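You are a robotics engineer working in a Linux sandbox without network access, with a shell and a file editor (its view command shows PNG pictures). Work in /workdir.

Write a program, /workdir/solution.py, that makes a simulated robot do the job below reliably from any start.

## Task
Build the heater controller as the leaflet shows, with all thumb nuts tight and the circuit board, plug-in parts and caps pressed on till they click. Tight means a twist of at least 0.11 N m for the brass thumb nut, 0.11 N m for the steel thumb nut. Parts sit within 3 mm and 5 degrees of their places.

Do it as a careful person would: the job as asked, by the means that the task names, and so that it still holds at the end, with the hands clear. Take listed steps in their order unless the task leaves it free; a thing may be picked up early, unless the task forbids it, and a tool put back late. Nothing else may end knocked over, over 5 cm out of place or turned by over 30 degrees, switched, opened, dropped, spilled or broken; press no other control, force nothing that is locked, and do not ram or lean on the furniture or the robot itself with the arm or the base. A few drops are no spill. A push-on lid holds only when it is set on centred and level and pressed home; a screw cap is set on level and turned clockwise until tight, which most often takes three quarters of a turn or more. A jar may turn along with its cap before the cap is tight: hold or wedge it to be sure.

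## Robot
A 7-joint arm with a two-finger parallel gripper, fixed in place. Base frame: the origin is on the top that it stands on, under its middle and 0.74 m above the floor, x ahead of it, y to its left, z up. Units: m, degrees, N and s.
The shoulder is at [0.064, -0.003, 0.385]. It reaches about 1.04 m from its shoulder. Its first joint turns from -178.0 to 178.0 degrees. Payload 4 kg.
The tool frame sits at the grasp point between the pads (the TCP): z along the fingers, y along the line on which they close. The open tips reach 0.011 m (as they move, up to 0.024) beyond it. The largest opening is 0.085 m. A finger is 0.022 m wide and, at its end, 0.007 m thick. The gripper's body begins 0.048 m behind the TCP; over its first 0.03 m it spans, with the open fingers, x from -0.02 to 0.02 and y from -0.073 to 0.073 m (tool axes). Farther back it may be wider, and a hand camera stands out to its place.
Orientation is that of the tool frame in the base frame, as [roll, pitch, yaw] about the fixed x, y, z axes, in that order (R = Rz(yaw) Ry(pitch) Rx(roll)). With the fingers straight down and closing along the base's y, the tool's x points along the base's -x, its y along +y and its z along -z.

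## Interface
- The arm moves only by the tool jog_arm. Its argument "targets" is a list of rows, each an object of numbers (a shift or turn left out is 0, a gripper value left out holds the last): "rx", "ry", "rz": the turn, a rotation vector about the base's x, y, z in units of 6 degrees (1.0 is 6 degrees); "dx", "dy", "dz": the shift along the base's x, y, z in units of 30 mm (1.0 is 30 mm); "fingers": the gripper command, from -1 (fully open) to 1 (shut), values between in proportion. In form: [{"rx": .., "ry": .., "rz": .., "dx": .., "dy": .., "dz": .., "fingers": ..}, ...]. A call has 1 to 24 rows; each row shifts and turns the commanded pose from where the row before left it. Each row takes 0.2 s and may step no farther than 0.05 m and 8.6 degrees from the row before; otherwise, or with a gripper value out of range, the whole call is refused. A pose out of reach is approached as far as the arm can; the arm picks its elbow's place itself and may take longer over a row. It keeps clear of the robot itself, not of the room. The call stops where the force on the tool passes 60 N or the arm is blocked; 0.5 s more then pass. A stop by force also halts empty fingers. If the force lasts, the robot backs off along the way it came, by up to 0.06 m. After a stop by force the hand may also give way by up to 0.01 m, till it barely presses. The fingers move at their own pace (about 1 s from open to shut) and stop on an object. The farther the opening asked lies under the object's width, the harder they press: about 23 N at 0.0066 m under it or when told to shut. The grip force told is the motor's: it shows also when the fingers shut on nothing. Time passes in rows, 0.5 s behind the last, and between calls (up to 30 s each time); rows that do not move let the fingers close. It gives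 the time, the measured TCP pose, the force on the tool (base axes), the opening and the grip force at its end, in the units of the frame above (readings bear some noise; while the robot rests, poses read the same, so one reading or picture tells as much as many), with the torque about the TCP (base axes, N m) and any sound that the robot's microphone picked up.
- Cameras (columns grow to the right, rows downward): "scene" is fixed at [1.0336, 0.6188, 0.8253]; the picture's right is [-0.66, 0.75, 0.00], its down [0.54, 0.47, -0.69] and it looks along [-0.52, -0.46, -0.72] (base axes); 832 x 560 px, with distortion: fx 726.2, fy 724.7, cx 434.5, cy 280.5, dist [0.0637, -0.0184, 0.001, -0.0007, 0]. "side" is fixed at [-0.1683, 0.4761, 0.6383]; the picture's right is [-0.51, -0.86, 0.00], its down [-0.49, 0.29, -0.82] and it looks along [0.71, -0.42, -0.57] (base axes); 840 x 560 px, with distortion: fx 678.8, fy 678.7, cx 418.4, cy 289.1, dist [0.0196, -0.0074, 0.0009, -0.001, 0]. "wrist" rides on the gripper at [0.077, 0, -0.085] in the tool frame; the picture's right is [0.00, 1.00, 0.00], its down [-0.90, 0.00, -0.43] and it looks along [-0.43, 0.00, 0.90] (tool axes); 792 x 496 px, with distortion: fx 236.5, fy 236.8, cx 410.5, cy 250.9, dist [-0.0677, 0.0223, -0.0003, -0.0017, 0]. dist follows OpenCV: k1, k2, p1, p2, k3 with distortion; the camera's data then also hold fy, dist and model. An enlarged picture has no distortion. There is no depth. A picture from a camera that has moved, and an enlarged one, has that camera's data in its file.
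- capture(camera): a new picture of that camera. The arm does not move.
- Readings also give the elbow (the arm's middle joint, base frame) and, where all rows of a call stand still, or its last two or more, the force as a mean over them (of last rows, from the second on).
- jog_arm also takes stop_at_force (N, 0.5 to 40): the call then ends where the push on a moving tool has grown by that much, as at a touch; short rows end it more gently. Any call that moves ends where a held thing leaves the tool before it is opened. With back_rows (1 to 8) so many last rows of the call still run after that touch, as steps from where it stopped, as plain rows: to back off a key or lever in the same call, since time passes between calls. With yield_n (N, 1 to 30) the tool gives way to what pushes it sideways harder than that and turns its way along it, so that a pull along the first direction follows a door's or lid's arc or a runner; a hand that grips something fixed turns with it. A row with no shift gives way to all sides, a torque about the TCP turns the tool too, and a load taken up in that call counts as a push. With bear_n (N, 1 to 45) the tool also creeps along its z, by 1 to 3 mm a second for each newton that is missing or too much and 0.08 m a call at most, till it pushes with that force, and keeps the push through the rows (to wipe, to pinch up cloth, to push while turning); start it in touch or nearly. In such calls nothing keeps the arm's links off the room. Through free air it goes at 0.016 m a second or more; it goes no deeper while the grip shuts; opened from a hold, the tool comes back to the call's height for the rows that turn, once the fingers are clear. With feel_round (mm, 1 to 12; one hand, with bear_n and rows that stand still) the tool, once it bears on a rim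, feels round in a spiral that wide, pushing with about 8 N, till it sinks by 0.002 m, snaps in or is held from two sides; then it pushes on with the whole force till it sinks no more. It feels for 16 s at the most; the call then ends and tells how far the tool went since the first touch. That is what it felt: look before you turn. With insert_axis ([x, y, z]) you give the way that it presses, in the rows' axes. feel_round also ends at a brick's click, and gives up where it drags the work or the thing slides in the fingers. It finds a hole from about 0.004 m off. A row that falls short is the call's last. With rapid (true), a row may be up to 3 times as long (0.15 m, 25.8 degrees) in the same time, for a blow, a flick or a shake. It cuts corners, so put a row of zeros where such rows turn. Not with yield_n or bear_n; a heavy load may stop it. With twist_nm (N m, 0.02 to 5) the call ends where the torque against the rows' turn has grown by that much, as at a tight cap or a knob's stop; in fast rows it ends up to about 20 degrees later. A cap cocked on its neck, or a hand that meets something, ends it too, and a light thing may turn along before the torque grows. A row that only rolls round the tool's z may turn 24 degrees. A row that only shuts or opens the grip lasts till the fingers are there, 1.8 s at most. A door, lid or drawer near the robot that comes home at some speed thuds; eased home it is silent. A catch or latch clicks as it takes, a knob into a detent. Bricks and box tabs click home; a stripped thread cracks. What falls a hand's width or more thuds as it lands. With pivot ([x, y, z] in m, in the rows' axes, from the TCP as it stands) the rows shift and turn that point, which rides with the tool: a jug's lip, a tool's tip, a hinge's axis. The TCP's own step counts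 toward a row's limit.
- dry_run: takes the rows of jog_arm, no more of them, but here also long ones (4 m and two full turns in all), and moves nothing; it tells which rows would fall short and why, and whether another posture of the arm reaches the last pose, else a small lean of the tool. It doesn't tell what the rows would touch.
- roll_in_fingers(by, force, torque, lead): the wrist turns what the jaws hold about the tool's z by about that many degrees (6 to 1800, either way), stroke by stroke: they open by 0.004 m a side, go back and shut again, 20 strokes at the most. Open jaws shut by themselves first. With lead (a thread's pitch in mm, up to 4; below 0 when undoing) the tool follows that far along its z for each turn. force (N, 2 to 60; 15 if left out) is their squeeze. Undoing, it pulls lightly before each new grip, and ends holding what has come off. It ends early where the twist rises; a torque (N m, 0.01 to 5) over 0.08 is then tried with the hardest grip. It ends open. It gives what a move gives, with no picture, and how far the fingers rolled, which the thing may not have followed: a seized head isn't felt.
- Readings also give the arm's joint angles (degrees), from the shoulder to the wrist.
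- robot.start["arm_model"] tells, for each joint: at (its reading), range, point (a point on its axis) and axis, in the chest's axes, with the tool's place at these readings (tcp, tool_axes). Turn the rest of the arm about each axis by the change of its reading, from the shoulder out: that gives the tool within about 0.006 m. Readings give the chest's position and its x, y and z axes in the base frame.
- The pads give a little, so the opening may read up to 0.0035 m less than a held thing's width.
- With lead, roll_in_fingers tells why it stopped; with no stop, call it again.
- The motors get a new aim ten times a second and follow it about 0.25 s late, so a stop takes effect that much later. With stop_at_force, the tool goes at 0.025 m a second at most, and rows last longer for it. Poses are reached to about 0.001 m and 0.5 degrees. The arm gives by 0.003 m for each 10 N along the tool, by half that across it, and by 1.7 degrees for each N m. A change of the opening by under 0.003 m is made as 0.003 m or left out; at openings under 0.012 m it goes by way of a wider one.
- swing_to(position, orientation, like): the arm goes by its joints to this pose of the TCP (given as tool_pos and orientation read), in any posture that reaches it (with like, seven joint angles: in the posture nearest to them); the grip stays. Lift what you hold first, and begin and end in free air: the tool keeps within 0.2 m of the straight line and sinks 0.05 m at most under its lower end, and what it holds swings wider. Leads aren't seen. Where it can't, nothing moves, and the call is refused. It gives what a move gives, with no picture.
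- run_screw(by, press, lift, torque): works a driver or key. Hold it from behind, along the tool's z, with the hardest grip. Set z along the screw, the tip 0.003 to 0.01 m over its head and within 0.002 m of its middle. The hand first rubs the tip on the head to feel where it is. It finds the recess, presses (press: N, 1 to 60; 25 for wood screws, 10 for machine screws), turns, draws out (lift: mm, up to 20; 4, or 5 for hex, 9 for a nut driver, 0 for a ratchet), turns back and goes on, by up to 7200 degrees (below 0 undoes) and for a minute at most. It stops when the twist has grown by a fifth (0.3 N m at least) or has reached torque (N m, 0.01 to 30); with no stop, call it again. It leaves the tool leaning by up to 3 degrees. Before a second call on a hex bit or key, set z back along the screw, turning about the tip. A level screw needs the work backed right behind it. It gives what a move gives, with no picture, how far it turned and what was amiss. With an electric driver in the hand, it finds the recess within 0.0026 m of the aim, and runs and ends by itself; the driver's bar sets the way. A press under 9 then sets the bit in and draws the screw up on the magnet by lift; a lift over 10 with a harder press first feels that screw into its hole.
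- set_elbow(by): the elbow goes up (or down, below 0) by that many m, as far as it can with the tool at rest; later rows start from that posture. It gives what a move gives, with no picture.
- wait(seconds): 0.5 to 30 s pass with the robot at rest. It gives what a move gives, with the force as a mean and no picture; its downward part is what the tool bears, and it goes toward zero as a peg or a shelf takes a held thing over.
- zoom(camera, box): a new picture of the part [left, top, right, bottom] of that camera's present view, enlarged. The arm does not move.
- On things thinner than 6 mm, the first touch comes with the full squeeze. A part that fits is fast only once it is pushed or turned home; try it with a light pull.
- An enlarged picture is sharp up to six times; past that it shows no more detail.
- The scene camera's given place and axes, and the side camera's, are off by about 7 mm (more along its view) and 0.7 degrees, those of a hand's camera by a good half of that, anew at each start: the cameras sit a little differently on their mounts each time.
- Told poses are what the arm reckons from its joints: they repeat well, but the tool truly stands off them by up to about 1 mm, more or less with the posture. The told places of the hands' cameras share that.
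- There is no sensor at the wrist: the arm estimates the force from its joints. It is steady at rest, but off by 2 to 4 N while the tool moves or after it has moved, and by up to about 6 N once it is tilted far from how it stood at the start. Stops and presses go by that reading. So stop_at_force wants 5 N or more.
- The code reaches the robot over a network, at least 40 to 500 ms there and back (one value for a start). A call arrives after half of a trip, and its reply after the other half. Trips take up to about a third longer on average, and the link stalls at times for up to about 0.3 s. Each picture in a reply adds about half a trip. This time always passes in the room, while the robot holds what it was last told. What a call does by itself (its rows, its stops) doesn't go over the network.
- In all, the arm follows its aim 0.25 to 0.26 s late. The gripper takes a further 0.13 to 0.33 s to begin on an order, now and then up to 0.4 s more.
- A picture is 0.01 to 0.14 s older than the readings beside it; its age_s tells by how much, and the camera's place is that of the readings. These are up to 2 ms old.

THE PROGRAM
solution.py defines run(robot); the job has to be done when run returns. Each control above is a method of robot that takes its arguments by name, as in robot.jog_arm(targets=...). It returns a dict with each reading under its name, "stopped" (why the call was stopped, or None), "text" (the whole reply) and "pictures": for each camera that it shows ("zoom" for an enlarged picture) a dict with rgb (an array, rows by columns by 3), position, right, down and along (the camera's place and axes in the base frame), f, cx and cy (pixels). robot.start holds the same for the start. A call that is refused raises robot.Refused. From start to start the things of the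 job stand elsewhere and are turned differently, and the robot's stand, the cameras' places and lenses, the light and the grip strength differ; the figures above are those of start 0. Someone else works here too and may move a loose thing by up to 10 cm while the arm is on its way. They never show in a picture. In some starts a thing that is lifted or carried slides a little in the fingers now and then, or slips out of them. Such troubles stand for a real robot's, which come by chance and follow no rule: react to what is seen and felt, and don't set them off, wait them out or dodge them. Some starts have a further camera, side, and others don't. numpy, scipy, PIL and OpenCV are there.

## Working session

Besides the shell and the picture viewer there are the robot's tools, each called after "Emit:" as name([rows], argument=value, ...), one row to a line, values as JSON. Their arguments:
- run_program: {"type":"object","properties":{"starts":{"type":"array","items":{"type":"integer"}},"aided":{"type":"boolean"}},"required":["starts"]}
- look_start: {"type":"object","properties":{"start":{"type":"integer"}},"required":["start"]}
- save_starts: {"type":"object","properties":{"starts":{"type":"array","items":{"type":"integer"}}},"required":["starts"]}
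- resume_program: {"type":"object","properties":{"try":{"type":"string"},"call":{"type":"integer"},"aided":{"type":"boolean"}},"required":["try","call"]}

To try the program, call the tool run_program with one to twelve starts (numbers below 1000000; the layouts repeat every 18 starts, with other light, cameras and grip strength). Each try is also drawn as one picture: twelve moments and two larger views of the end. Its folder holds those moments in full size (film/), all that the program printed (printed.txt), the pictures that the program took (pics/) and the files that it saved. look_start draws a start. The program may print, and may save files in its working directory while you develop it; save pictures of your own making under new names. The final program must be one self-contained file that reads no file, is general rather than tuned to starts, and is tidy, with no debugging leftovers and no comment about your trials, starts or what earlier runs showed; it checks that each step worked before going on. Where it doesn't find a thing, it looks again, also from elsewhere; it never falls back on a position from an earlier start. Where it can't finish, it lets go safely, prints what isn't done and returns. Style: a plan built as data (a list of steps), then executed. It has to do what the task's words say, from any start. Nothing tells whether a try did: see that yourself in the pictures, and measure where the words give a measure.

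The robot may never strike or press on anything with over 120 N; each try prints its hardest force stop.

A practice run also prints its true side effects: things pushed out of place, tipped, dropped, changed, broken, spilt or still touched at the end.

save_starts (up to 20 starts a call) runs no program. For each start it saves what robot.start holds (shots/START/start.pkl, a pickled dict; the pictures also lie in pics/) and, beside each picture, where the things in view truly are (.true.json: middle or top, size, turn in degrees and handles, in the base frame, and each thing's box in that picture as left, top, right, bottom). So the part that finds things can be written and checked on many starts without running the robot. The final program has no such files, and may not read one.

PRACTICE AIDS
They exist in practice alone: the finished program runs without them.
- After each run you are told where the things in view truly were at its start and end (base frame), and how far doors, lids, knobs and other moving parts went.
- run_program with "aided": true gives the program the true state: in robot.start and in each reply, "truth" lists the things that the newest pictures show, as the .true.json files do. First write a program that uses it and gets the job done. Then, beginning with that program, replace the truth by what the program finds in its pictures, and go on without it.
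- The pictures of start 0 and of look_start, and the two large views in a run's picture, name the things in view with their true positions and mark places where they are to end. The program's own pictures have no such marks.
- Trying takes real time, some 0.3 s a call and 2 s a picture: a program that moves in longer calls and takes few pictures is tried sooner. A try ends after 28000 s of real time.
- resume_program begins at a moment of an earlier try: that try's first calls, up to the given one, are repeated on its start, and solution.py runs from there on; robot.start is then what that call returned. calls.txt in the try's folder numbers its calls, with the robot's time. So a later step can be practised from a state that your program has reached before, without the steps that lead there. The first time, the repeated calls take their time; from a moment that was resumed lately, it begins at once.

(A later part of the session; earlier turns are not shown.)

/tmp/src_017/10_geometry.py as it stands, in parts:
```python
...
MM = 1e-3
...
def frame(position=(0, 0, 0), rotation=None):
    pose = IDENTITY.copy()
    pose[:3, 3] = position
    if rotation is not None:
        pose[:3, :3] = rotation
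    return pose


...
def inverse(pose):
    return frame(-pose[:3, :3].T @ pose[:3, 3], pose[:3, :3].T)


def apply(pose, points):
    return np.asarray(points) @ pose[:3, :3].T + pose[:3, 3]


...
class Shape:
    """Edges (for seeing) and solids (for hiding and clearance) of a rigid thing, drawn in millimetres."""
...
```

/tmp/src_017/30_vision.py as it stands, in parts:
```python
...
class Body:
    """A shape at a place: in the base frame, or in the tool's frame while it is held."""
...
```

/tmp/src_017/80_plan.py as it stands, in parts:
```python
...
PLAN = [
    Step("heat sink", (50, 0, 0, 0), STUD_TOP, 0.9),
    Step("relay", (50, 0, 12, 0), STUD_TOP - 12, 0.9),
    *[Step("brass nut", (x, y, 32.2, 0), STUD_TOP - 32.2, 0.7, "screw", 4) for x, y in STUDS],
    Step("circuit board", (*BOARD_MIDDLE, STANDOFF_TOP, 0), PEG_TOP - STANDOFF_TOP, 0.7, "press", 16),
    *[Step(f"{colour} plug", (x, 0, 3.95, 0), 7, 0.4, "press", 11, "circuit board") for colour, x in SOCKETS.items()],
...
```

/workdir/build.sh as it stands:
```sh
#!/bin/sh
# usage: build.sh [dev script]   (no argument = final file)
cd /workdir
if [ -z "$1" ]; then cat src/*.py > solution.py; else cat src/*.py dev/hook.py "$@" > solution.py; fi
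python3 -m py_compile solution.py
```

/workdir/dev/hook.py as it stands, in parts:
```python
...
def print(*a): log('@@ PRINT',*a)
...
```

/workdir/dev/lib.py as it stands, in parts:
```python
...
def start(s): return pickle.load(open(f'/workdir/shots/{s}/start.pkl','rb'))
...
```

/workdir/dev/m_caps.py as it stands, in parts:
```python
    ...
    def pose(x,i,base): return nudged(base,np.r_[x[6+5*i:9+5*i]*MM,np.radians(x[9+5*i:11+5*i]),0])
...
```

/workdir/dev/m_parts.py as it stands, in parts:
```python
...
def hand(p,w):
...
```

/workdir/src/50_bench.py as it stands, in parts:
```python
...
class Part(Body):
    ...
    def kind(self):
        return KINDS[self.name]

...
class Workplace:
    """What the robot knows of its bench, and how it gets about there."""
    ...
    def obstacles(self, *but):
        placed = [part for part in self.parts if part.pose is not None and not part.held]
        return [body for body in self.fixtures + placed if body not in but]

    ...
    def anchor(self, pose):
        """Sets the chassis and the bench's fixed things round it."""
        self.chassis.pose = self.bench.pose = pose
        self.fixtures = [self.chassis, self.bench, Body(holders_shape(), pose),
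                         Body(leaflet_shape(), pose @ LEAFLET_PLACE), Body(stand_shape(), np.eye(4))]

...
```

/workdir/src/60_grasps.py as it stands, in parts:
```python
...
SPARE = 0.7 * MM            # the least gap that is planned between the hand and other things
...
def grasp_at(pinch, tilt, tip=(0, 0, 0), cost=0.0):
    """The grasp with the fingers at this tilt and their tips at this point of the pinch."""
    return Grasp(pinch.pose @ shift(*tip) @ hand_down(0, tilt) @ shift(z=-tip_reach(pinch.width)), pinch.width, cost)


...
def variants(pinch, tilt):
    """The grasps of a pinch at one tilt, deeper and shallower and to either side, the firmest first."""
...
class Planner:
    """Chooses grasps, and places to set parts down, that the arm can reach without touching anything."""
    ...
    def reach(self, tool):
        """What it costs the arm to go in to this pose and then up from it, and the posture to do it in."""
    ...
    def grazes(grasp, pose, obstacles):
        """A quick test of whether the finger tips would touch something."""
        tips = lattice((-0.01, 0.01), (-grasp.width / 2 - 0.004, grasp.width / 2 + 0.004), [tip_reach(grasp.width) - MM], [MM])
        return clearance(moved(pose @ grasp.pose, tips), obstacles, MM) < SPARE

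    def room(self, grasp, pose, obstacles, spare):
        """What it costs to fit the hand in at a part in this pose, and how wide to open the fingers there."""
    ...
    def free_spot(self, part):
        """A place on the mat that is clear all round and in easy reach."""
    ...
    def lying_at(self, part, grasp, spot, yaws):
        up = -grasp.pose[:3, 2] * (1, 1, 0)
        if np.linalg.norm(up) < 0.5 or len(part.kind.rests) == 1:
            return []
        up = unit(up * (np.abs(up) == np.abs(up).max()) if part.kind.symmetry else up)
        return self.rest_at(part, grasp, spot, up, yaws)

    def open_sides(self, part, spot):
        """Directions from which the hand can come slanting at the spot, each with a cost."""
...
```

```bash
cd /workdir; cat dev/lib.py dev/show.py dev/ov.py dev/lg.sh dev/resume.py
```

```text
import glob, pickle, sys, json, time
for f in sorted(glob.glob('/workdir/src/*.py')): exec(compile(open(f).read(),f,'exec'))
def _truth(s):
    out=[]
    for c in ('scene','side','wrist'):
        try: T=json.load(open(f'/workdir/shots/{s}/pics/000_{c}.true.json'))['things']
        except FileNotFoundError: continue
        for t in T:
            if not any(t['name']==o['name'] and t['centre']==o['centre'] for o in out): out.append(t)
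    return out
def matpose(s):
    lid=[t for t in _truth(s) if 'lid' in t['name']][0]; a=round(wrapped(lid['yaw']-180)/45)*45
    return shift(*lid['centre'][:2])@turn('z',a)@shift(-0.76,0.045)
def true_chassis(s): return matpose(s)@shift(0.522,-0.010,0.0177)
def start(s): return pickle.load(open(f'/workdir/shots/{s}/start.pkl','rb'))
def overlay(view,bodies,others=(),k=1):
    im=cv2.resize(view.rgb[:,:,::-1],None,fx=k,fy=k)
    for b in bodies:
        p,uv,n=view.edges(b,others)
        if not len(p): continue
        d,g=view.nearest_edges(uv,n,3)
        for (a,c),e,gg in zip(uv,d,g): cv2.circle(im,(int(round(k*(a+.5)-.5)),int(round(k*(c+.5)-.5))),1,(0,255,0) if gg and abs(e)<1.2 else (0,0,255),-1)
    return im
import os
def runviews(d,mount=None):
    ps=sorted((f for f in glob.glob(d+'/pics/*.png') if not os.path.basename(f).startswith('000_')),key=lambda f:int(os.path.basename(f).split('_')[0]))
    vs=sorted(glob.glob(d+'/v[0-9]*.pkl')); out={}
    assert len(ps)>=len(vs),(len(ps),len(vs))
    for a,b in zip(ps[len(ps)-len(vs):],vs): out[int(os.path.basename(b)[1:5])]=(a,b)
    return out
def loadview(ab,mount=None):
    p=pickle.load(open(ab[1],'rb')); p['rgb']=cv2.imread(ab[0])[:,:,::-1]; w=min(p['width'] or 0,OPEN)
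    if p.get('outlook') is not None: return View(p).placed(p['outlook'],p['tool'],w)
    return View(p).on_hand(p['mount'] if mount is None else mount,w)
SURV={0:'runs/006_start0',**{s:f'runs/007_start{s}' for s in (1,2,3,4,7,8,9,10,11,13,14,15)}}
def survey(s):
    ch,m=pickle.load(open(SURV[s]+'/cal.pkl','rb')); return ch,m,[loadview(x,m) for x in list(runviews(SURV[s]).values())[6:14]]
import sys; sys.path.insert(0,'/workdir/dev')
from lib import *
# show.py RUN ncols scale calls...
R=runviews('runs/'+sys.argv[1]); nc=int(sys.argv[2]); sc=float(sys.argv[3]); L=[]
for k in map(int,sys.argv[4:]):
    k=min(R,key=lambda j:abs(j-k)); im=cv2.resize(cv2.imread(R[k][0]),(int(792*sc),int(496*sc)),interpolation=cv2.INTER_AREA); cv2.putText(im,str(k),(3,14),0,0.5,(0,0,255),1); L.append(im)
while len(L)%nc: L.append(L[0]*0)
cv2.imwrite('/tmp/o.png',np.vstack([np.hstack(L[i:i+nc]) for i in range(0,len(L),nc)]))
import sys; sys.path.insert(0,'/workdir/dev')
from lib import *
# ov.py RUN ncols scale calls... : pictures with the last logged pose of the part drawn in
import re,warnings; warnings.simplefilter('ignore')
d='runs/'+sys.argv[1]; R=runviews(d); nc=int(sys.argv[2]); sc=float(sys.argv[3]); out=[]
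st=pickle.load(open(sorted(glob.glob(d+'/s[0-9]*.pkl'))[0],'rb')); bench=st.get('bench',st['chassis'])
L=open(d+'/log.txt').read().split('\n')
for k in map(int,sys.argv[4:]):
    k=min(R,key=lambda j:abs(j-k)); v=loadview(R[k]); i=next(i for i,l in enumerate(L) if l.startswith(f'#{k} '))
    l=next(l for l in L[i:] if re.match(r'== (inspect|see_held|check) ',l) and '[' in l); m=re.match(r'== (\w+) (.*?) \d+s .*?\[(.*?)\]',l)
    at=[float(x) for x in m.group(3).replace('|',' ').split()]; p=frame(np.array(at[:3])*MM,Rotation.from_euler('xyz',at[3:],degrees=True).as_matrix())
    held=m.group(1)=='see_held'; im=overlay(v,[Body(KINDS[m.group(2)].shape,p if held else bench@p,held)],k=1)
    im=cv2.resize(im,None,fx=sc,fy=sc,interpolation=cv2.INTER_AREA); cv2.putText(im,f'{k} {m.group(1)}',(3,14),0,0.5,(0,0,255),1); out.append(im)
while len(out)%nc: out.append(out[0]*0)
cv2.imwrite('/tmp/o.png',np.vstack([np.hstack(out[i:i+nc]) for i in range(0,len(out),nc)]))
#!/bin/bash
# lg.sh RUN FROM TO : compact log between two call numbers
awk -v a=$2 -v b=$3 '/^#[0-9]/{n=substr($1,2)+0} n>=a&&n<=b' $1/log.txt | grep -v -E "zoom|best_access|^     [a-z]" | sed -E "s/ t=[0-9]+\/[0-9]+//; s/jog_arm //; s/'n': //; s/'d': //; s/\[0, 0, 0\], //; s/stop_at_force/saf/; s/'//g; s/ g=[0-9.-]+//; s/ +$//" | cut -c1-${4:-170}
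import sys,pickle,base64,os,re
d,c,script=sys.argv[1],int(sys.argv[2]),sys.argv[3]
st=pickle.load(open(f'{d}/s{c:04d}.pkl','rb')); st['start']={k:v for k,v in st['start'].items() if k not in('text','truth')}; st['call']=c
open('/tmp/state.py','w').write(f"import base64\nSTATE=pickle.loads(base64.b64decode({base64.b64encode(pickle.dumps(st))!r}))\n")
os.system(f'./build.sh /tmp/state.py {script}')
```

```bash
cd /workdir; grep -n 'zoom\|==' runs/020_start18/log.txt | awk -F: '$1>60' | cut -d: -f2- | cut -c1-60 | awk '{printf "%s; ", $0} END{print ""}' | sed 's/ zoom//g' | cut -c1-2600; dev/lg.sh runs/020_start18 280 312
```

```text
#46 wrist; #48 wrist; == inspect heat sink 14s True [356.27 121.94 -6.51 | 14.23 2; == best_grasp heat sink 1s cost inf; == best_grasp heat sink 1s cost 51.0 tilt 35 w 47.7 open 59.; #52 wrist; == take heat sink 6s ; #57 wrist; #58 scene; #59 side; == see_held heat sink 4s 0.50 [4.43 -0.24 26.30 | -145.16 0.; #61 wrist; #62 scene; #63 side; == see_held heat sink 3s 0.53 [4.32 -0.45 26.47 | -145.22 0.; == set_down heat sink 8s ; #71 wrist; #73 wrist; == inspect heat sink 7s False [358.57 121.55 -6.56 | 13.53 2; #76 wrist; #80 wrist; #82 wrist; #84 wrist; #86 wrist; #88 wrist; #90 wrist; #92 wrist; #94 wrist; #98 wrist; #100 wrist; == inspect heat sink 9s False [359.08 121.96 -7.10 | 13.56 2; #104 wrist; #106 wrist; #108 wrist; #110 wrist; #112 wrist; #114 wrist; #116 wrist; #118 wrist; #121 wrist; #127 wrist; #130 wrist; #132 wrist; == inspect heat sink 8s False [360.05 121.97 -16.27 | -0.56 ; #135 wrist; #137 wrist; == inspect heat sink 7s False [316.26 173.03 -2.32 | -0.48 1; #143 wrist; #145 wrist; #147 wrist; #149 wrist; #151 wrist; #153 wrist; #155 wrist; #157 wrist; #161 wrist; #163 wrist; == inspect heat sink 6s True [358.93 122.02 -7.49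 | 13.62 2.; == best_grasp heat sink 1s cost inf; == best_grasp heat sink 1s cost 53.3 tilt 35 w 47.7 open 59.; #167 wrist; == take heat sink 7s ; #172 wrist; #173 scene; #174 side; == see_held heat sink 3s 0.50 [1.83 -0.19 28.74 | -145.24 0.; #177 wrist; #178 scene; #179 side; == see_held heat sink 3s 0.61 [3.73 -0.52 26.13 | -144.75 0.; == set_down heat sink 11s ; #187 wrist; #189 wrist; == inspect heat sink 5s True [-70.64 152.27 -5.54 | 0.03 -0.; == best_grasp heat sink 8s cost 26.5 tilt 5 w 47.7 open 59.7; #192 wrist; == take heat sink RAISED Trouble the heat sink was not gripp; #202 wrist; #204 wrist; == inspect heat sink 5s True [-70.43 140.97 -5.39 | -0.11 -0; == best_grasp heat sink 6s cost 26.6 tilt 5 w 47.7 open 59.7; #207 wrist; == take heat sink 6s ; #212 wrist; #213 scene; #214 side; == see_held heat sink 3s 0.55 [17.04 0.01 19.54 | 176.15 0.0; #216 wrist; #217 scene; #218 side; == see_held heat sink 3s 0.60 [17.21 -0.10 19.31 | 176.36 0.; == set_down heat sink 7s ; #226 wrist; #228 wrist; == inspect heat sink 4s True [-73.02 139.15 -5.83 | -0.40 -0; == best_grasp heat sink 6s cost 26.7 tilt 5 w 47.7 open 59.7; #231 wrist; == take heat sink 5s ; #236 wrist; #237 scene; #238 side; == see_held heat sink 4s 0.51 [17.22 -0.04 20.70 | 176.21 0.; #242 wrist; #243 scene; #244 side; #245 wrist; == see_held heat sink 2s 0.73 [16.61 -0.50 20.52 | 175.36 0.; #247 wrist; #248 scene; #249 side; #250 wrist; == see_h
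#280 {saf: 9, 19, [0.0, 0.0, 91.34]} -> [234.0 191.4 108.7] F=[1.1, 1.2, -0.5] w=60.0
== see_held relay 3s 0.50 [3.59 -0.08 17.24 | -179.93 3.07 -179.72]
#284 swing_to {err: 0.4} -> [230.3 191.9 50.2] F=[0.8, 0.7, -0.5] w=60.0
== see_held relay 4s 0.50 [4.46 0.35 16.55 | 179.52 1.83 -178.48]
#288 {3, [-0.4, 0.56, -32.63]} -> [230.4 192.4 18.7] F=[2.2, 0.2, 0.9] w=60.0
#289 {saf: 6, 5, [0.0, 0.0, -8.7]} -> [230.6 192.2 18.6] F=[2.1, 0.4, 0.6] w=60.0 stopped in row 4: TOUCH
#290 {1, w: 71.8} -> [230.2 192.3 18.4] F=[1.5, 1.3, -0.7] w=71.5
#291 {4, [-1.73, 0.71, 44.96]} -> [228.3 192.9 63.3] F=[1.9, 2.4, -0.5] w=71.5
== set_down relay 9s
#292 {1, w: 85.0} -> [228.6 193.0 63.5] F=[2.6, 1.4, 0.0] w=85.1
#293 swing_to {err: 0.8} -> [219.2 198.1 90.5] F=[0.3, 1.0, 0.3] w=85.1
#295 swing_to {err: 2.8} -> [209.4 165.0 83.9] F=[1.0, 1.2, -0.3] w=85.1
   fit[inspect] relay 0.15 moved [-1.95 0.62 -0.94 | 0.44 7.18 0.20] at [233.61 191.59 1.30 | 0.77 -6.71 171.30]
== inspect relay 8s True [230.73 191.09 -5.95 | -0.04 0.38 -7.86] lean 0
== best_grasp relay 1s cost 8.1 tilt 5 w 59.8 open 71.8 gcost 5.1 [-1.63 0.00 24.09 | 180.00 -5.00 0.00]
#297 {1, w: 71.8} -> [209.4 165.1 83.7] F=[0.8, 1.3, -0.5] w=72.5
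#298 swing_to {err: 0.3} -> [225.7 191.1 63.0] F=[0.8, 0.6, 0.5] w=72.5
   fit[take] body 0.91 moved [0.14 0.60 -0.42 | -0.15 0.03 -0.01] at [230.86 191.69 -6.37 | -0.20 0.39 -7.87]
#300 {3, [2.01, 0.43, -23.34]} -> [227.4 192.1 39.1] F=[1.5, 1.3, 0.0] w=72.5
#301 {saf: 12, 5, [1.75, -0.34, -21.93]} -> [229.5 191.3 16.9] F=[1.2, 0.1, -0.2] w=72.5
#302 {1, w: 0.0} -> [229.6 191.5 17.8] F=[1.0, -0.4, 0.4] w=60.0
== take relay 5s
#303 {saf: 9, 19, [0.0, 0.0, 91.41]} -> [229.6 191.1 109.3] F=[2.4, 0.3, -1.5] w=60.0
== see_held relay 3s 0.50 [2.90 -0.13 17.72 | 179.78 -3.51 0.46]
#307 swing_to {err: 0.2} -> [226.9 191.5 50.8] F=[2.4, 1.4, -1.5] w=60.0
== see_held relay RAISED Trouble the relay cant be made out in the fingers
== set_down relay RAISED Trouble the relay cant be made out in the fingers
@@ PRINT Trouble: the relay cant be made out in the fingers.
@@ TROUBLE relay the relay cant be made out in the fingers
#311 {saf: 9, 11, [0.0, 0.0, 54.19]} -> [226.6 192.0 104.6] F=[1.8, 1.5, -2.6] w=60.0
#312 swing_to {err: 0.4} -> [224.0 192.7 47.8] F=[1.6, 0.2, -0.5] w=60.0
```

```bash
cd /workdir; python3 dev/ov.py 020_start18 3 0.62 71 57 58 59 281 282 283 308 309 310 271 273
```

```text
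Traceback (most recent call last):
  File "/workdir/dev/ov.py", line 10, in <module>
    l=next(l for l in L[i:] if re.match(r'== (inspect|see_held|check) ',l) and '[' in l); m=re.match(r'== (\w+) (.*?) \d+s .*?\[(.*?)\]',l)
StopIteration
```

View /tmp/o.png

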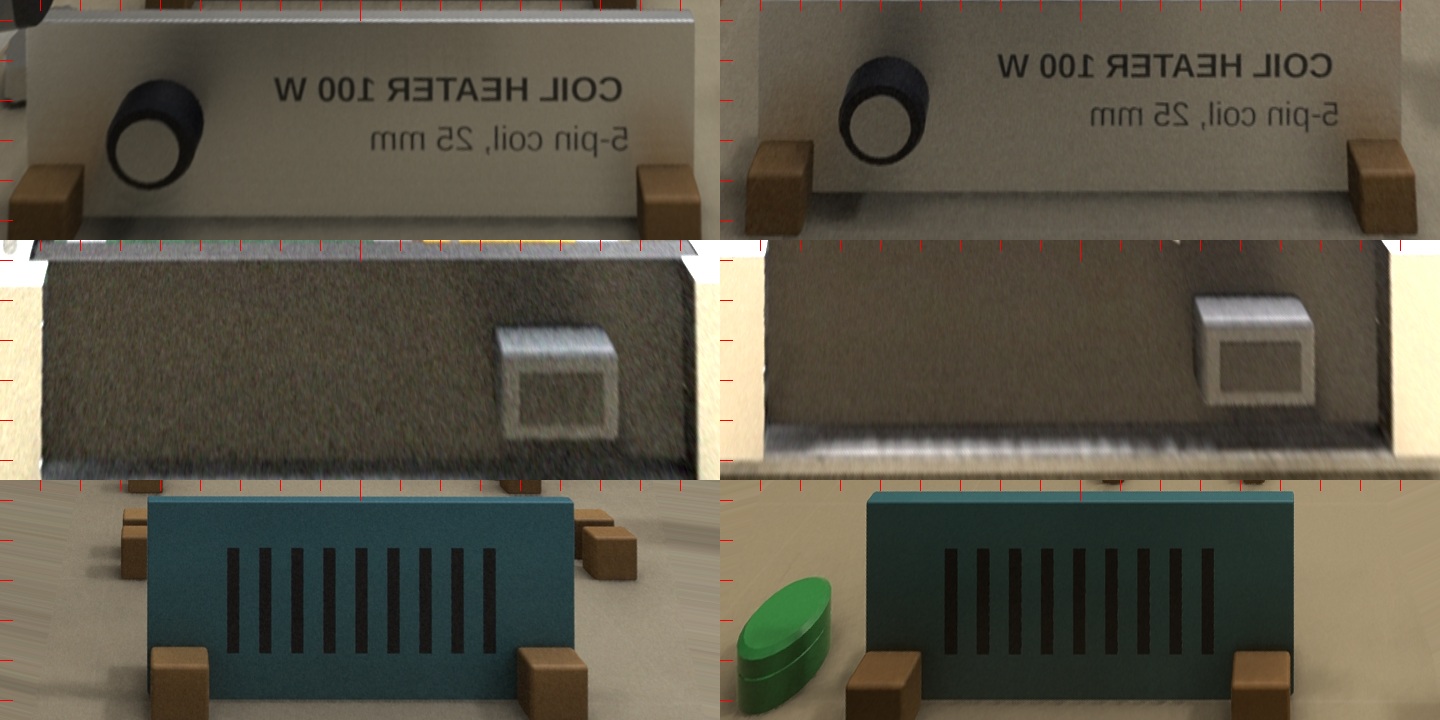

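```bash
cd /workdir; python3 dev/ov.py 020_start18 3 0.62 71 57 58 281 282 283 285 286 287 304 271 273; cp /tmp/o.png /tmp/o1.png;  python3 dev/show.py 020_start18 3 0.62 308 309 310
```

```text
Traceback (most recent call last):
  File "/workdir/dev/ov.py", line 15, in <module>
    cv2.imwrite('/tmp/o.png',np.vstack([np.hstack(out[i:i+nc]) for i in range(0,len(out),nc)]))
                                        ~~~~~~~~~^^^^^^^^^^^^^
ValueError: all the input array dimensions except for the concatenation axis must match exactly, but along dimension 0, the array at index 0 has size 309 and the array at index 2 has size 349
```

View /tmp/o1.png

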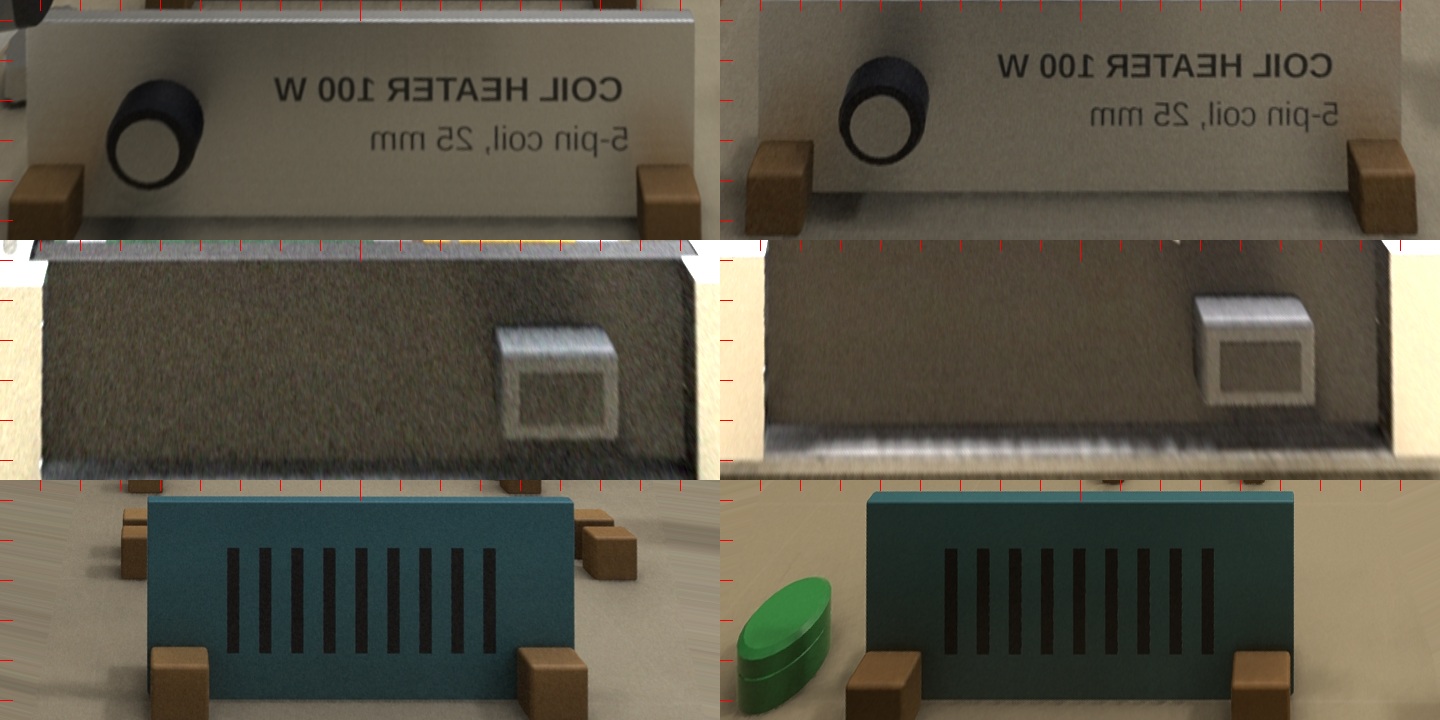

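```bash
cd /workdir; sed -i 's/im=cv2.resize(im,None,fx=sc,fy=sc,interpolation=cv2.INTER_AREA)/im=cv2.resize(im,(int(792*sc),int(496*sc)),interpolation=cv2.INTER_AREA)/' dev/ov.py; rm /tmp/o.png; python3 dev/ov.py 020_start18 3 0.62 71 57 58 281 282 283 285 286 287 304 271 273 && echo ok
```

```text
ok
```

View /tmp/o.png

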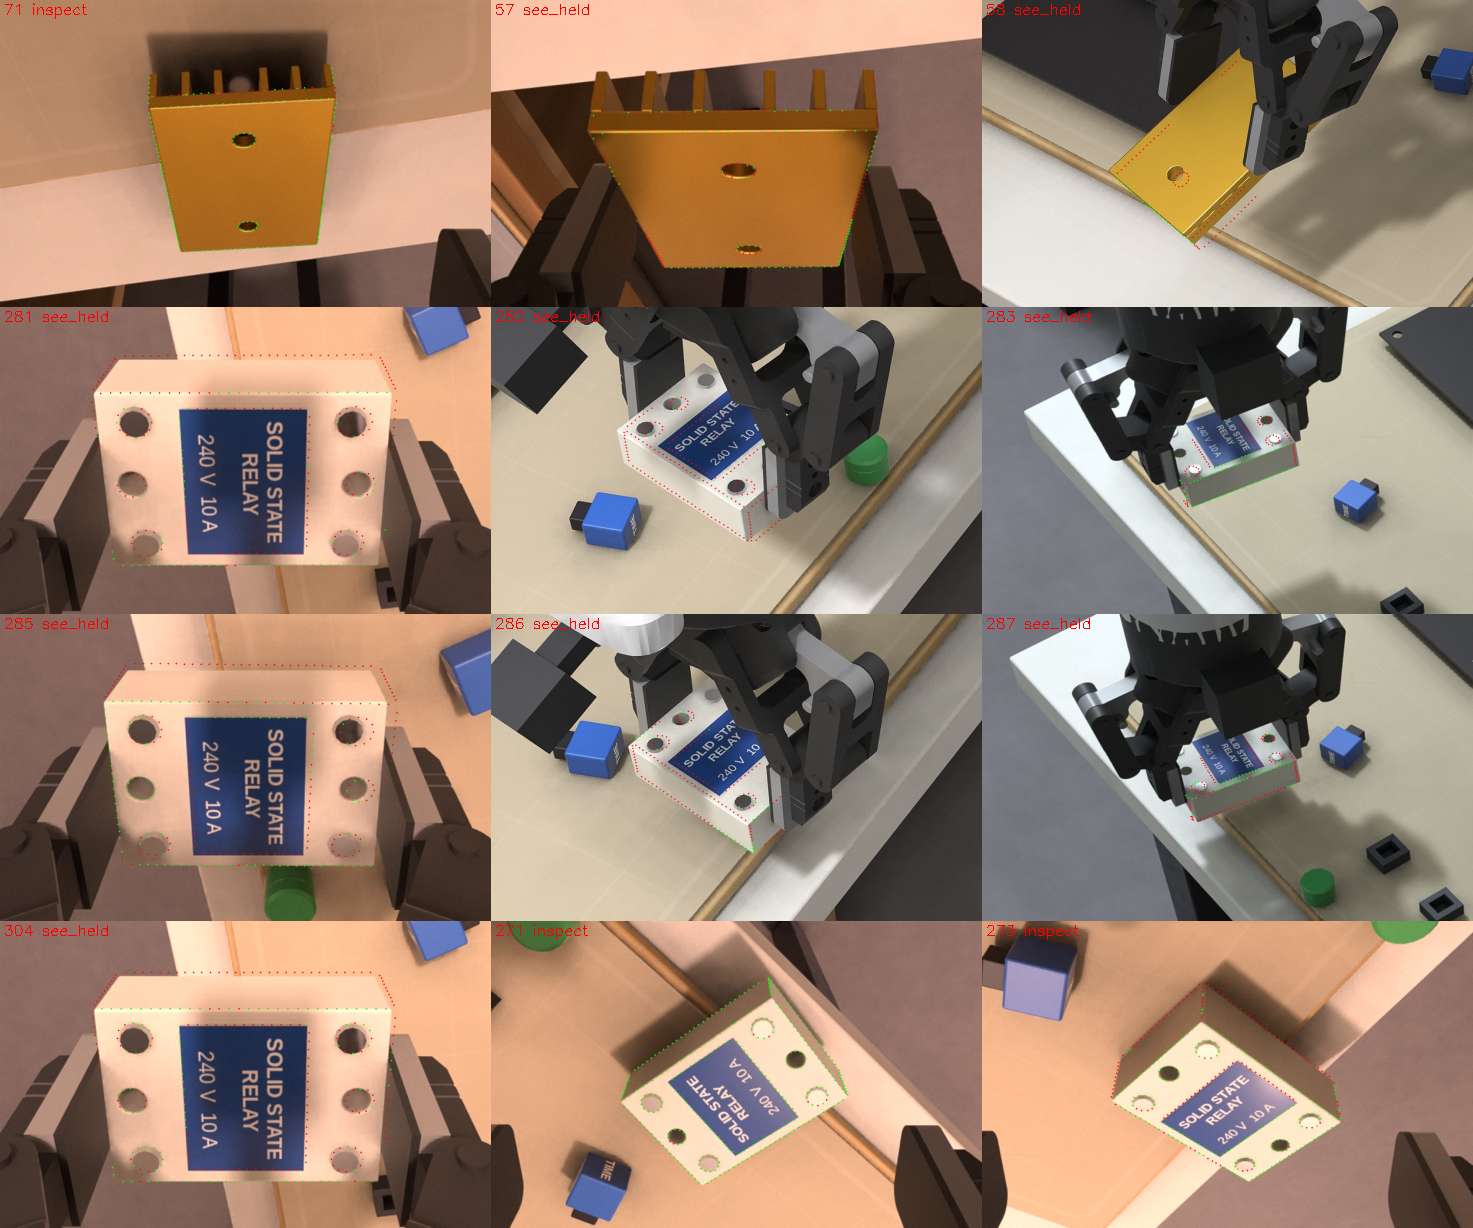

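```bash
cd /workdir; dev/lg.sh runs/020_start21 500 540 150 | grep -v swing_to | head -40; dev/lg.sh runs/020_start23 835 850 150; python3 dev/show.py 020_start21 3 0.62 527 529 533; cp /tmp/o.png /tmp/o1.png; python3 dev/show.py 020_start23 3 0.62 851 853 856 858 860 862
```

```text
== see_held yellow plug 3s 0.85 [0.15 0.25 34.54 | 179.70 -1.49 -179.73]
#503 {2, [0.0, 0.0, -20.0]} -> [-39.1 -19.9 75.4] F=[0.7, -0.3, 0.3] w=18.0
   fit[follow_chassis] body 0.89 moved [0.01 0.01 -0.00 | 0.00 0.00 0.00] at [0.19 0.06 0.01 | 0.01 -0.01 0.06]
   fit[sighted] body 0.87 moved [-0.22 -0.50 0.37 | -0.00 -0.00 -0.08] at [-29.93 -20.44 8.47 | 0.11 -0.03 0.24]
== see_held yellow plug 2s 0.82 [0.39 0.27 36.55 | 179.65 -1.94 -179.76]
#507 {3, [-0.12, -0.41, -17.13]} -> [-39.8 -19.7 58.3] F=[0.4, -0.9, -0.2] w=18.0
   fit[sighted] body 0.91 moved [-0.24 -0.56 0.33 | -0.00 -0.00 -0.10] at [-29.95 -20.51 8.43 | 0.10 -0.03 0.22]
== see_held yellow plug 2s 0.82 [0.35 0.24 36.64 | 179.61 -1.94 -179.81]
#511 {1, [-0.42, -0.18, -0.0]} -> [-40.1 -20.0 58.6] F=[-0.1, -2.0, 0.0] w=18.0
   fit[sighted] body 0.94 moved [-0.22 -0.60 0.37 | -0.00 -0.00 -0.13] at [-29.93 -20.55 8.48 | 0.10 -0.03 0.19]
== see_held yellow plug 1s 0.81 [0.16 0.24 36.43 | 179.59 -0.72 -179.76]
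#515 {1, [-0.42, 0.13, -0.11]} -> [-39.9 -20.5 58.7] F=[0.1, -1.3, -0.8] w=18.0
   fit[sighted] body 0.94 moved [-0.23 -0.65 0.36 | -0.00 -0.00 -0.15] at [-29.94 -20.60 8.47 | 0.10 -0.03 0.17]
== see_held yellow plug 2s 0.83 [0.07 0.22 36.63 | 179.58 -0.94 -179.77]
== align yellow plug 20s seat [-40.44 -20.64 12.41 | -0.10 0.03 -179.83] tool_z_at_seat 49.0
#519 {saf: 7, 4, [0.0, 0.0, -12.28]} -> [-40.0 -20.5 55.4] F=[0.8, -1.9, 1.3] w=18.0 stopped in row 4: TOUCH
#520 {saf: 22, 10, [0.0, 0.0, -19.33]} -> [-39.8 -20.8 49.1] F=[0.4, -1.9, 1.8] w=18.0 stopped in row 10: TOUCH {heard: snap}
#521 {1, w: 29.9} -> [-39.8 -20.8 49.0] F=[0.9, -1.9, 0.4] w=29.9
#522 {4, [1.02, 0.16, 44.99]} -> [-39.8 -20.0 93.6] F=[1.6, -1.4, -2.1] w=29.9
   fit[follow_chassis] body 0.89 moved [0.02 0.00 0.00 | 0.00 0.00 0.02] at [0.20 0.06 0.01 | 0.01 -0.01 0.08]
   fit[sighted] body 0.90 moved [-0.23 -0.51 0.42 | 0.00 -0.01 -0.23] at [-29.91 -20.47 8.53 | 0.11 -0.04 0.11]
== check yellow plug 4s True 0.94 [-40.51 -20.09 12.01 | 0.25 -0.75 -179.71]
@@ DONE yellow plug [-40.28 -20.08 12.01 | 0.24 -0.75 -179.63] 113s
#### STATE 526 begin purple plug
#527 {1, w: 85.0} -> [-43.7 -12.3 104.7] F=[1.1, -1.7, -1.1] w=85.3
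   fit[inspect] purple plug 0.61 moved [-0.16 2.00 1.16 | 18.54 1.52 -3.43] at [-109.17 226.76 -11.48 | 7.57 81.70 -64.95]
== inspect purple plug 8s True [-109.14 227.03 -10.74 | -121.52 88.24 165.87] lean 91
== best_grasp purple plug 0s cost inf
== best_grasp purple plug 2s cost inf
== best_grasp purple plug 2s cost inf
@@ PRINT Trouble: there is no way to take the purple plug.
@@ TROUBLE purple plug there is no way to take the purple plug
#532 {2, [0.0, 0.0, 30.0]} -> [-115.5 242.6 98.5] F=[3.7, -1.4, -0.3] w=85.3
#533 {1, w: 85.0} -> [-115.4 242.8 97.9] F=[3.7, -1.4, 0.0] w=85.3
   fit[inspect] purple plug 0.90 moved [0.94 0.19 0.58 | 0.09 -1.30 0.56] at [-108.20 227.22 -10.17 | -159.75 89.34 128.20]
== inspect purple plug 4s True [-108.20 227.22 -10.17 | -159.75 89.34 128.20] lean 91
== best_grasp purple plug 0s cost inf
== best_grasp purple plug 3s cost inf
== best_grasp purple plug 3s cost inf
@@ PRINT Trouble: there is no way to take the purple plug.
   fit[inspect] vent panel 0.85 moved [-0.12 0.15 0.46 | 0.14 0.05 0.08] at [-254.57 11.48 -5.43 | -0.74 -0.07 0.12]
== inspect vent panel 5s True [-254.57 11.48 -5.43 | -0.74 -0.07 0.12] lean 1
== best_grasp vent panel 1s cost 13.4 tilt 15 w 2.9 open 14.8 gcost 1.6 [4.17 0.00 51.03 | 180.00 15.00 0.00]
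#836 {1, w: 14.8} -> [-209.3 14.9 104.5] F=[-0.3, 0.1, 1.1] w=14.4
#837 swing_to {err: 0.5} -> [-239.1 12.9 108.9] F=[-0.5, -1.4, 0.5] w=14.4
#838 {2, [0.0, 0.0, -20.0]} -> [-238.7 12.4 89.2] F=[-0.8, -0.8, 1.5] w=14.4
   fit[take] body 0.79 moved [-0.04 0.04 -0.06 | 0.18 -0.19 -0.03] at [-254.61 11.52 -5.50 | -0.56 -0.26 0.10]
#840 {3, [-6.19, -0.49, -22.25]} -> [-245.5 11.8 66.2] F=[-1.2, -1.1, 1.7] w=14.4
#841 {saf: 12, 5, [-5.59, -0.21, -21.28]} -> [-250.6 11.9 45.7] F=[-1.7, 0.2, 2.4] w=14.4
#842 {1, w: 0.0} -> [-250.9 12.0 45.5] F=[-1.5, 0.5, 2.1] w=2.9
== take vent panel 5s
#843 {saf: 9, 19, [0.0, 0.0, 90.54]} -> [-250.9 12.3 136.4] F=[-0.2, -0.6, 0.0] w=2.9
== see_held vent panel 5s 0.79 [9.52 -0.20 50.38 | 179.92 14.70 0.47]
#847 swing_to {err: 38.6} -> [-191.8 7.8 135.2] F=[-1.3, -1.8, 0.7] w=0.0 the held thing left the tool
@@ PRINT Trouble: the arm was stopped on its way (the held thing left the tool; the commanded pose is now the measured one).
@@ TROUBLE vent panel the arm was stopped on its way (the held thing left the tool; the commanded pose is now the measured one)
#848 {2, [0.0, 0.0, 30.0]} -> [-192.2 7.9 164.8] F=[-0.8, -0.8, 1.2] w=0.0
#849 {1, w: 85.0} -> [-192.2 7.8 164.7] F=[-0.8, -0.7, 1.0] w=85.1
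#850 swing_to {err: 0.4} -> [-157.5 32.3 80.0] F=[-0.9, -0.9, 2.2] w=85.1
```

```bash
cd /workdir; python3 -c "
import cv2,numpy as np
cv2.imwrite('/tmp/o2.png',np.vstack([cv2.imread('/tmp/o1.png'),cv2.imread('/tmp/o.png')]))"
```

```text
(no output)
```

View /tmp/o2.png

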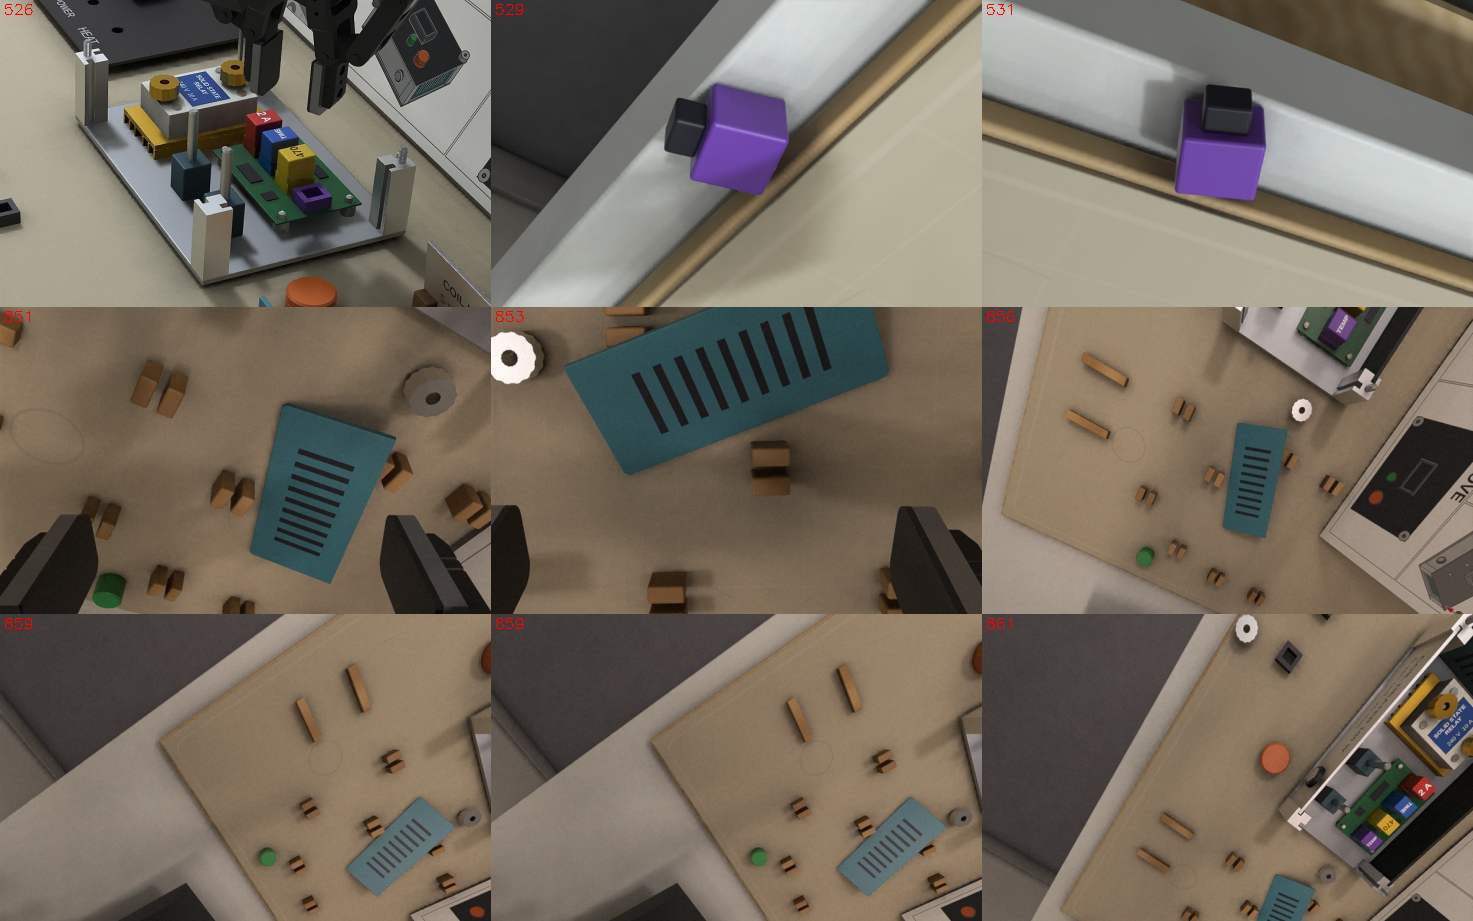

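```bash
cd /workdir; export OMP_NUM_THREADS=1 OPENBLAS_NUM_THREADS=1; cat >> dev/lib.py <<'E'
class Fake:
    def __init__(s,st):
        s.start=dict(st); s.start['pictures']={n:dict(q,rgb=np.zeros(q['rgb'],np.uint8)) for n,q in st['pictures'].items()}
def world(run,call):
    d=pickle.load(open(f'/workdir/runs/{run}/s{call:04d}.pkl','rb')); w=Workplace(Fake(d['start']),[s.part for s in PLAN])
    w.anchor(d.get('bench',d['chassis'])); w.chassis.pose=d['chassis']; w.hand.mount=d['mount']; w.hand.outlooks=d['outlooks']; w.gains=d['gains']
    for so,ed,p in d['feet']: sh=Shape(3); sh.solids,sh.edges=so,ed; w.fixtures.append(Body(sh,p))
    for p,q in zip(w.parts,d['parts']): p.pose,p.held,p.seated,p.score=q[:4]
    return w
def fmt(p): return f"[{p[0,3]*1e3:.1f} {p[1,3]*1e3:.1f} {p[2,3]*1e3:.1f} | {' '.join('%.1f'%x for x in Rotation.from_matrix(p[:3,:3]).as_euler('xyz',degrees=True))}]"
def unfmt(s):
    a=[float(x) for x in s.strip('[]').replace('|',' ').split()]; return frame(np.array(a[:3])*MM,Rotation.from_euler('xyz',a[3:],degrees=True).as_matrix())
import warnings; warnings.simplefilter('ignore')
E
cat > /tmp/t.py <<'E'
import sys; sys.path.insert(0,'/workdir/dev')
from lib import *
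w=world('020_start21',526); p=w.parts[8]; p.pose=w.bench.pose@unfmt('[-108.20 227.22 -10.17 | -159.75 89.34 128.20]')
pl=Planner(w); spot=pl.free_spot(p); print(apply(inverse(w.bench.pose),spot), pl.open_sides(p,spot))
for q in w.parts:
    if not q.seated: print(q.name,fmt(inverse(w.bench.pose)@q.pose))
here=w.obstacles(p); n=0
for i,pinch in enumerate(p.kind.pinches):
  for tilt in range(-180,180,15):
    g=grasp_at(pinch,tilt)
    if (p.pose@g.pose)[2,2]<-0.9:
        V=variants(pinch,tilt); ok=[v for v in V if not pl.grazes(v,p.pose,here)]; rm=[v for v in ok if pl.room(v,p.pose,here,SPARE)[0]<np.inf]
        print(i,tilt,pl.reach(p.pose@g.pose)[0],len(V),len(ok),len(rm),[len(pl.lying_at(p,v,spot,[(0,0)])) for v in rm[:3]])
E
python3 /tmp/t.py
```

```text
[-0.05000403  0.15499735 -0.0063    ] [(np.float64(17.308902011397475), 330), (np.float64(17.389788053433705), 90), (np.float64(18.490147100825723), 120), (np.float64(20.067108680402463), 150), (np.float64(21.507654832350006), 60), (np.float64(24.333728278855403), 180), (np.float64(28.270786680009635), 0)]
purple plug [-108.2 227.2 -10.2 | -159.8 89.3 128.2]
silver panel [-236.4 -42.1 -6.7 | 3.0 0.3 0.1]
black panel [-236.0 -98.2 -6.5 | -2.3 0.1 0.1]
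vent panel [-214.8 65.5 -6.1 | -1.6 0.4 0.1]
vent panel [-254.9 12.3 -6.3 | -1.8 0.4 0.1]
lid [237.7 -33.7 0.6 | 0.0 -0.1 0.1]
steel nut [-257.8 -168.7 -6.4 | 1.2 1.0 2.2]
steel nut [-109.6 212.0 -8.4 | 179.2 86.4 14.9]
green cap [-272.3 103.6 -6.3 | -0.6 1.6 -2.9]
orange cap [-134.0 17.4 6.1 | -179.3 0.7 -5.1]
0 75 4.946952140983898 121 0 0 []
0 90 0.8820553989948111 115 0 0 []
0 105 2.7389634542002743 122 0 0 []
1 -105 2.7389535169042465 122 0 0 []
1 -90 0.8876529891500928 115 0 0 []
1 -75 4.9550951077796945 121 0 0 []
4 75 10.95562129396886 90 0 0 []
4 90 5.021925052280143 78 0 0 []
4 105 7.334031667046697 90 0 0 []
5 75 2.738369167091633 90 0 0 []
5 90 1.239070508475644 78 0 0 []
5 105 10.954915118415858 90 0 0 []
```

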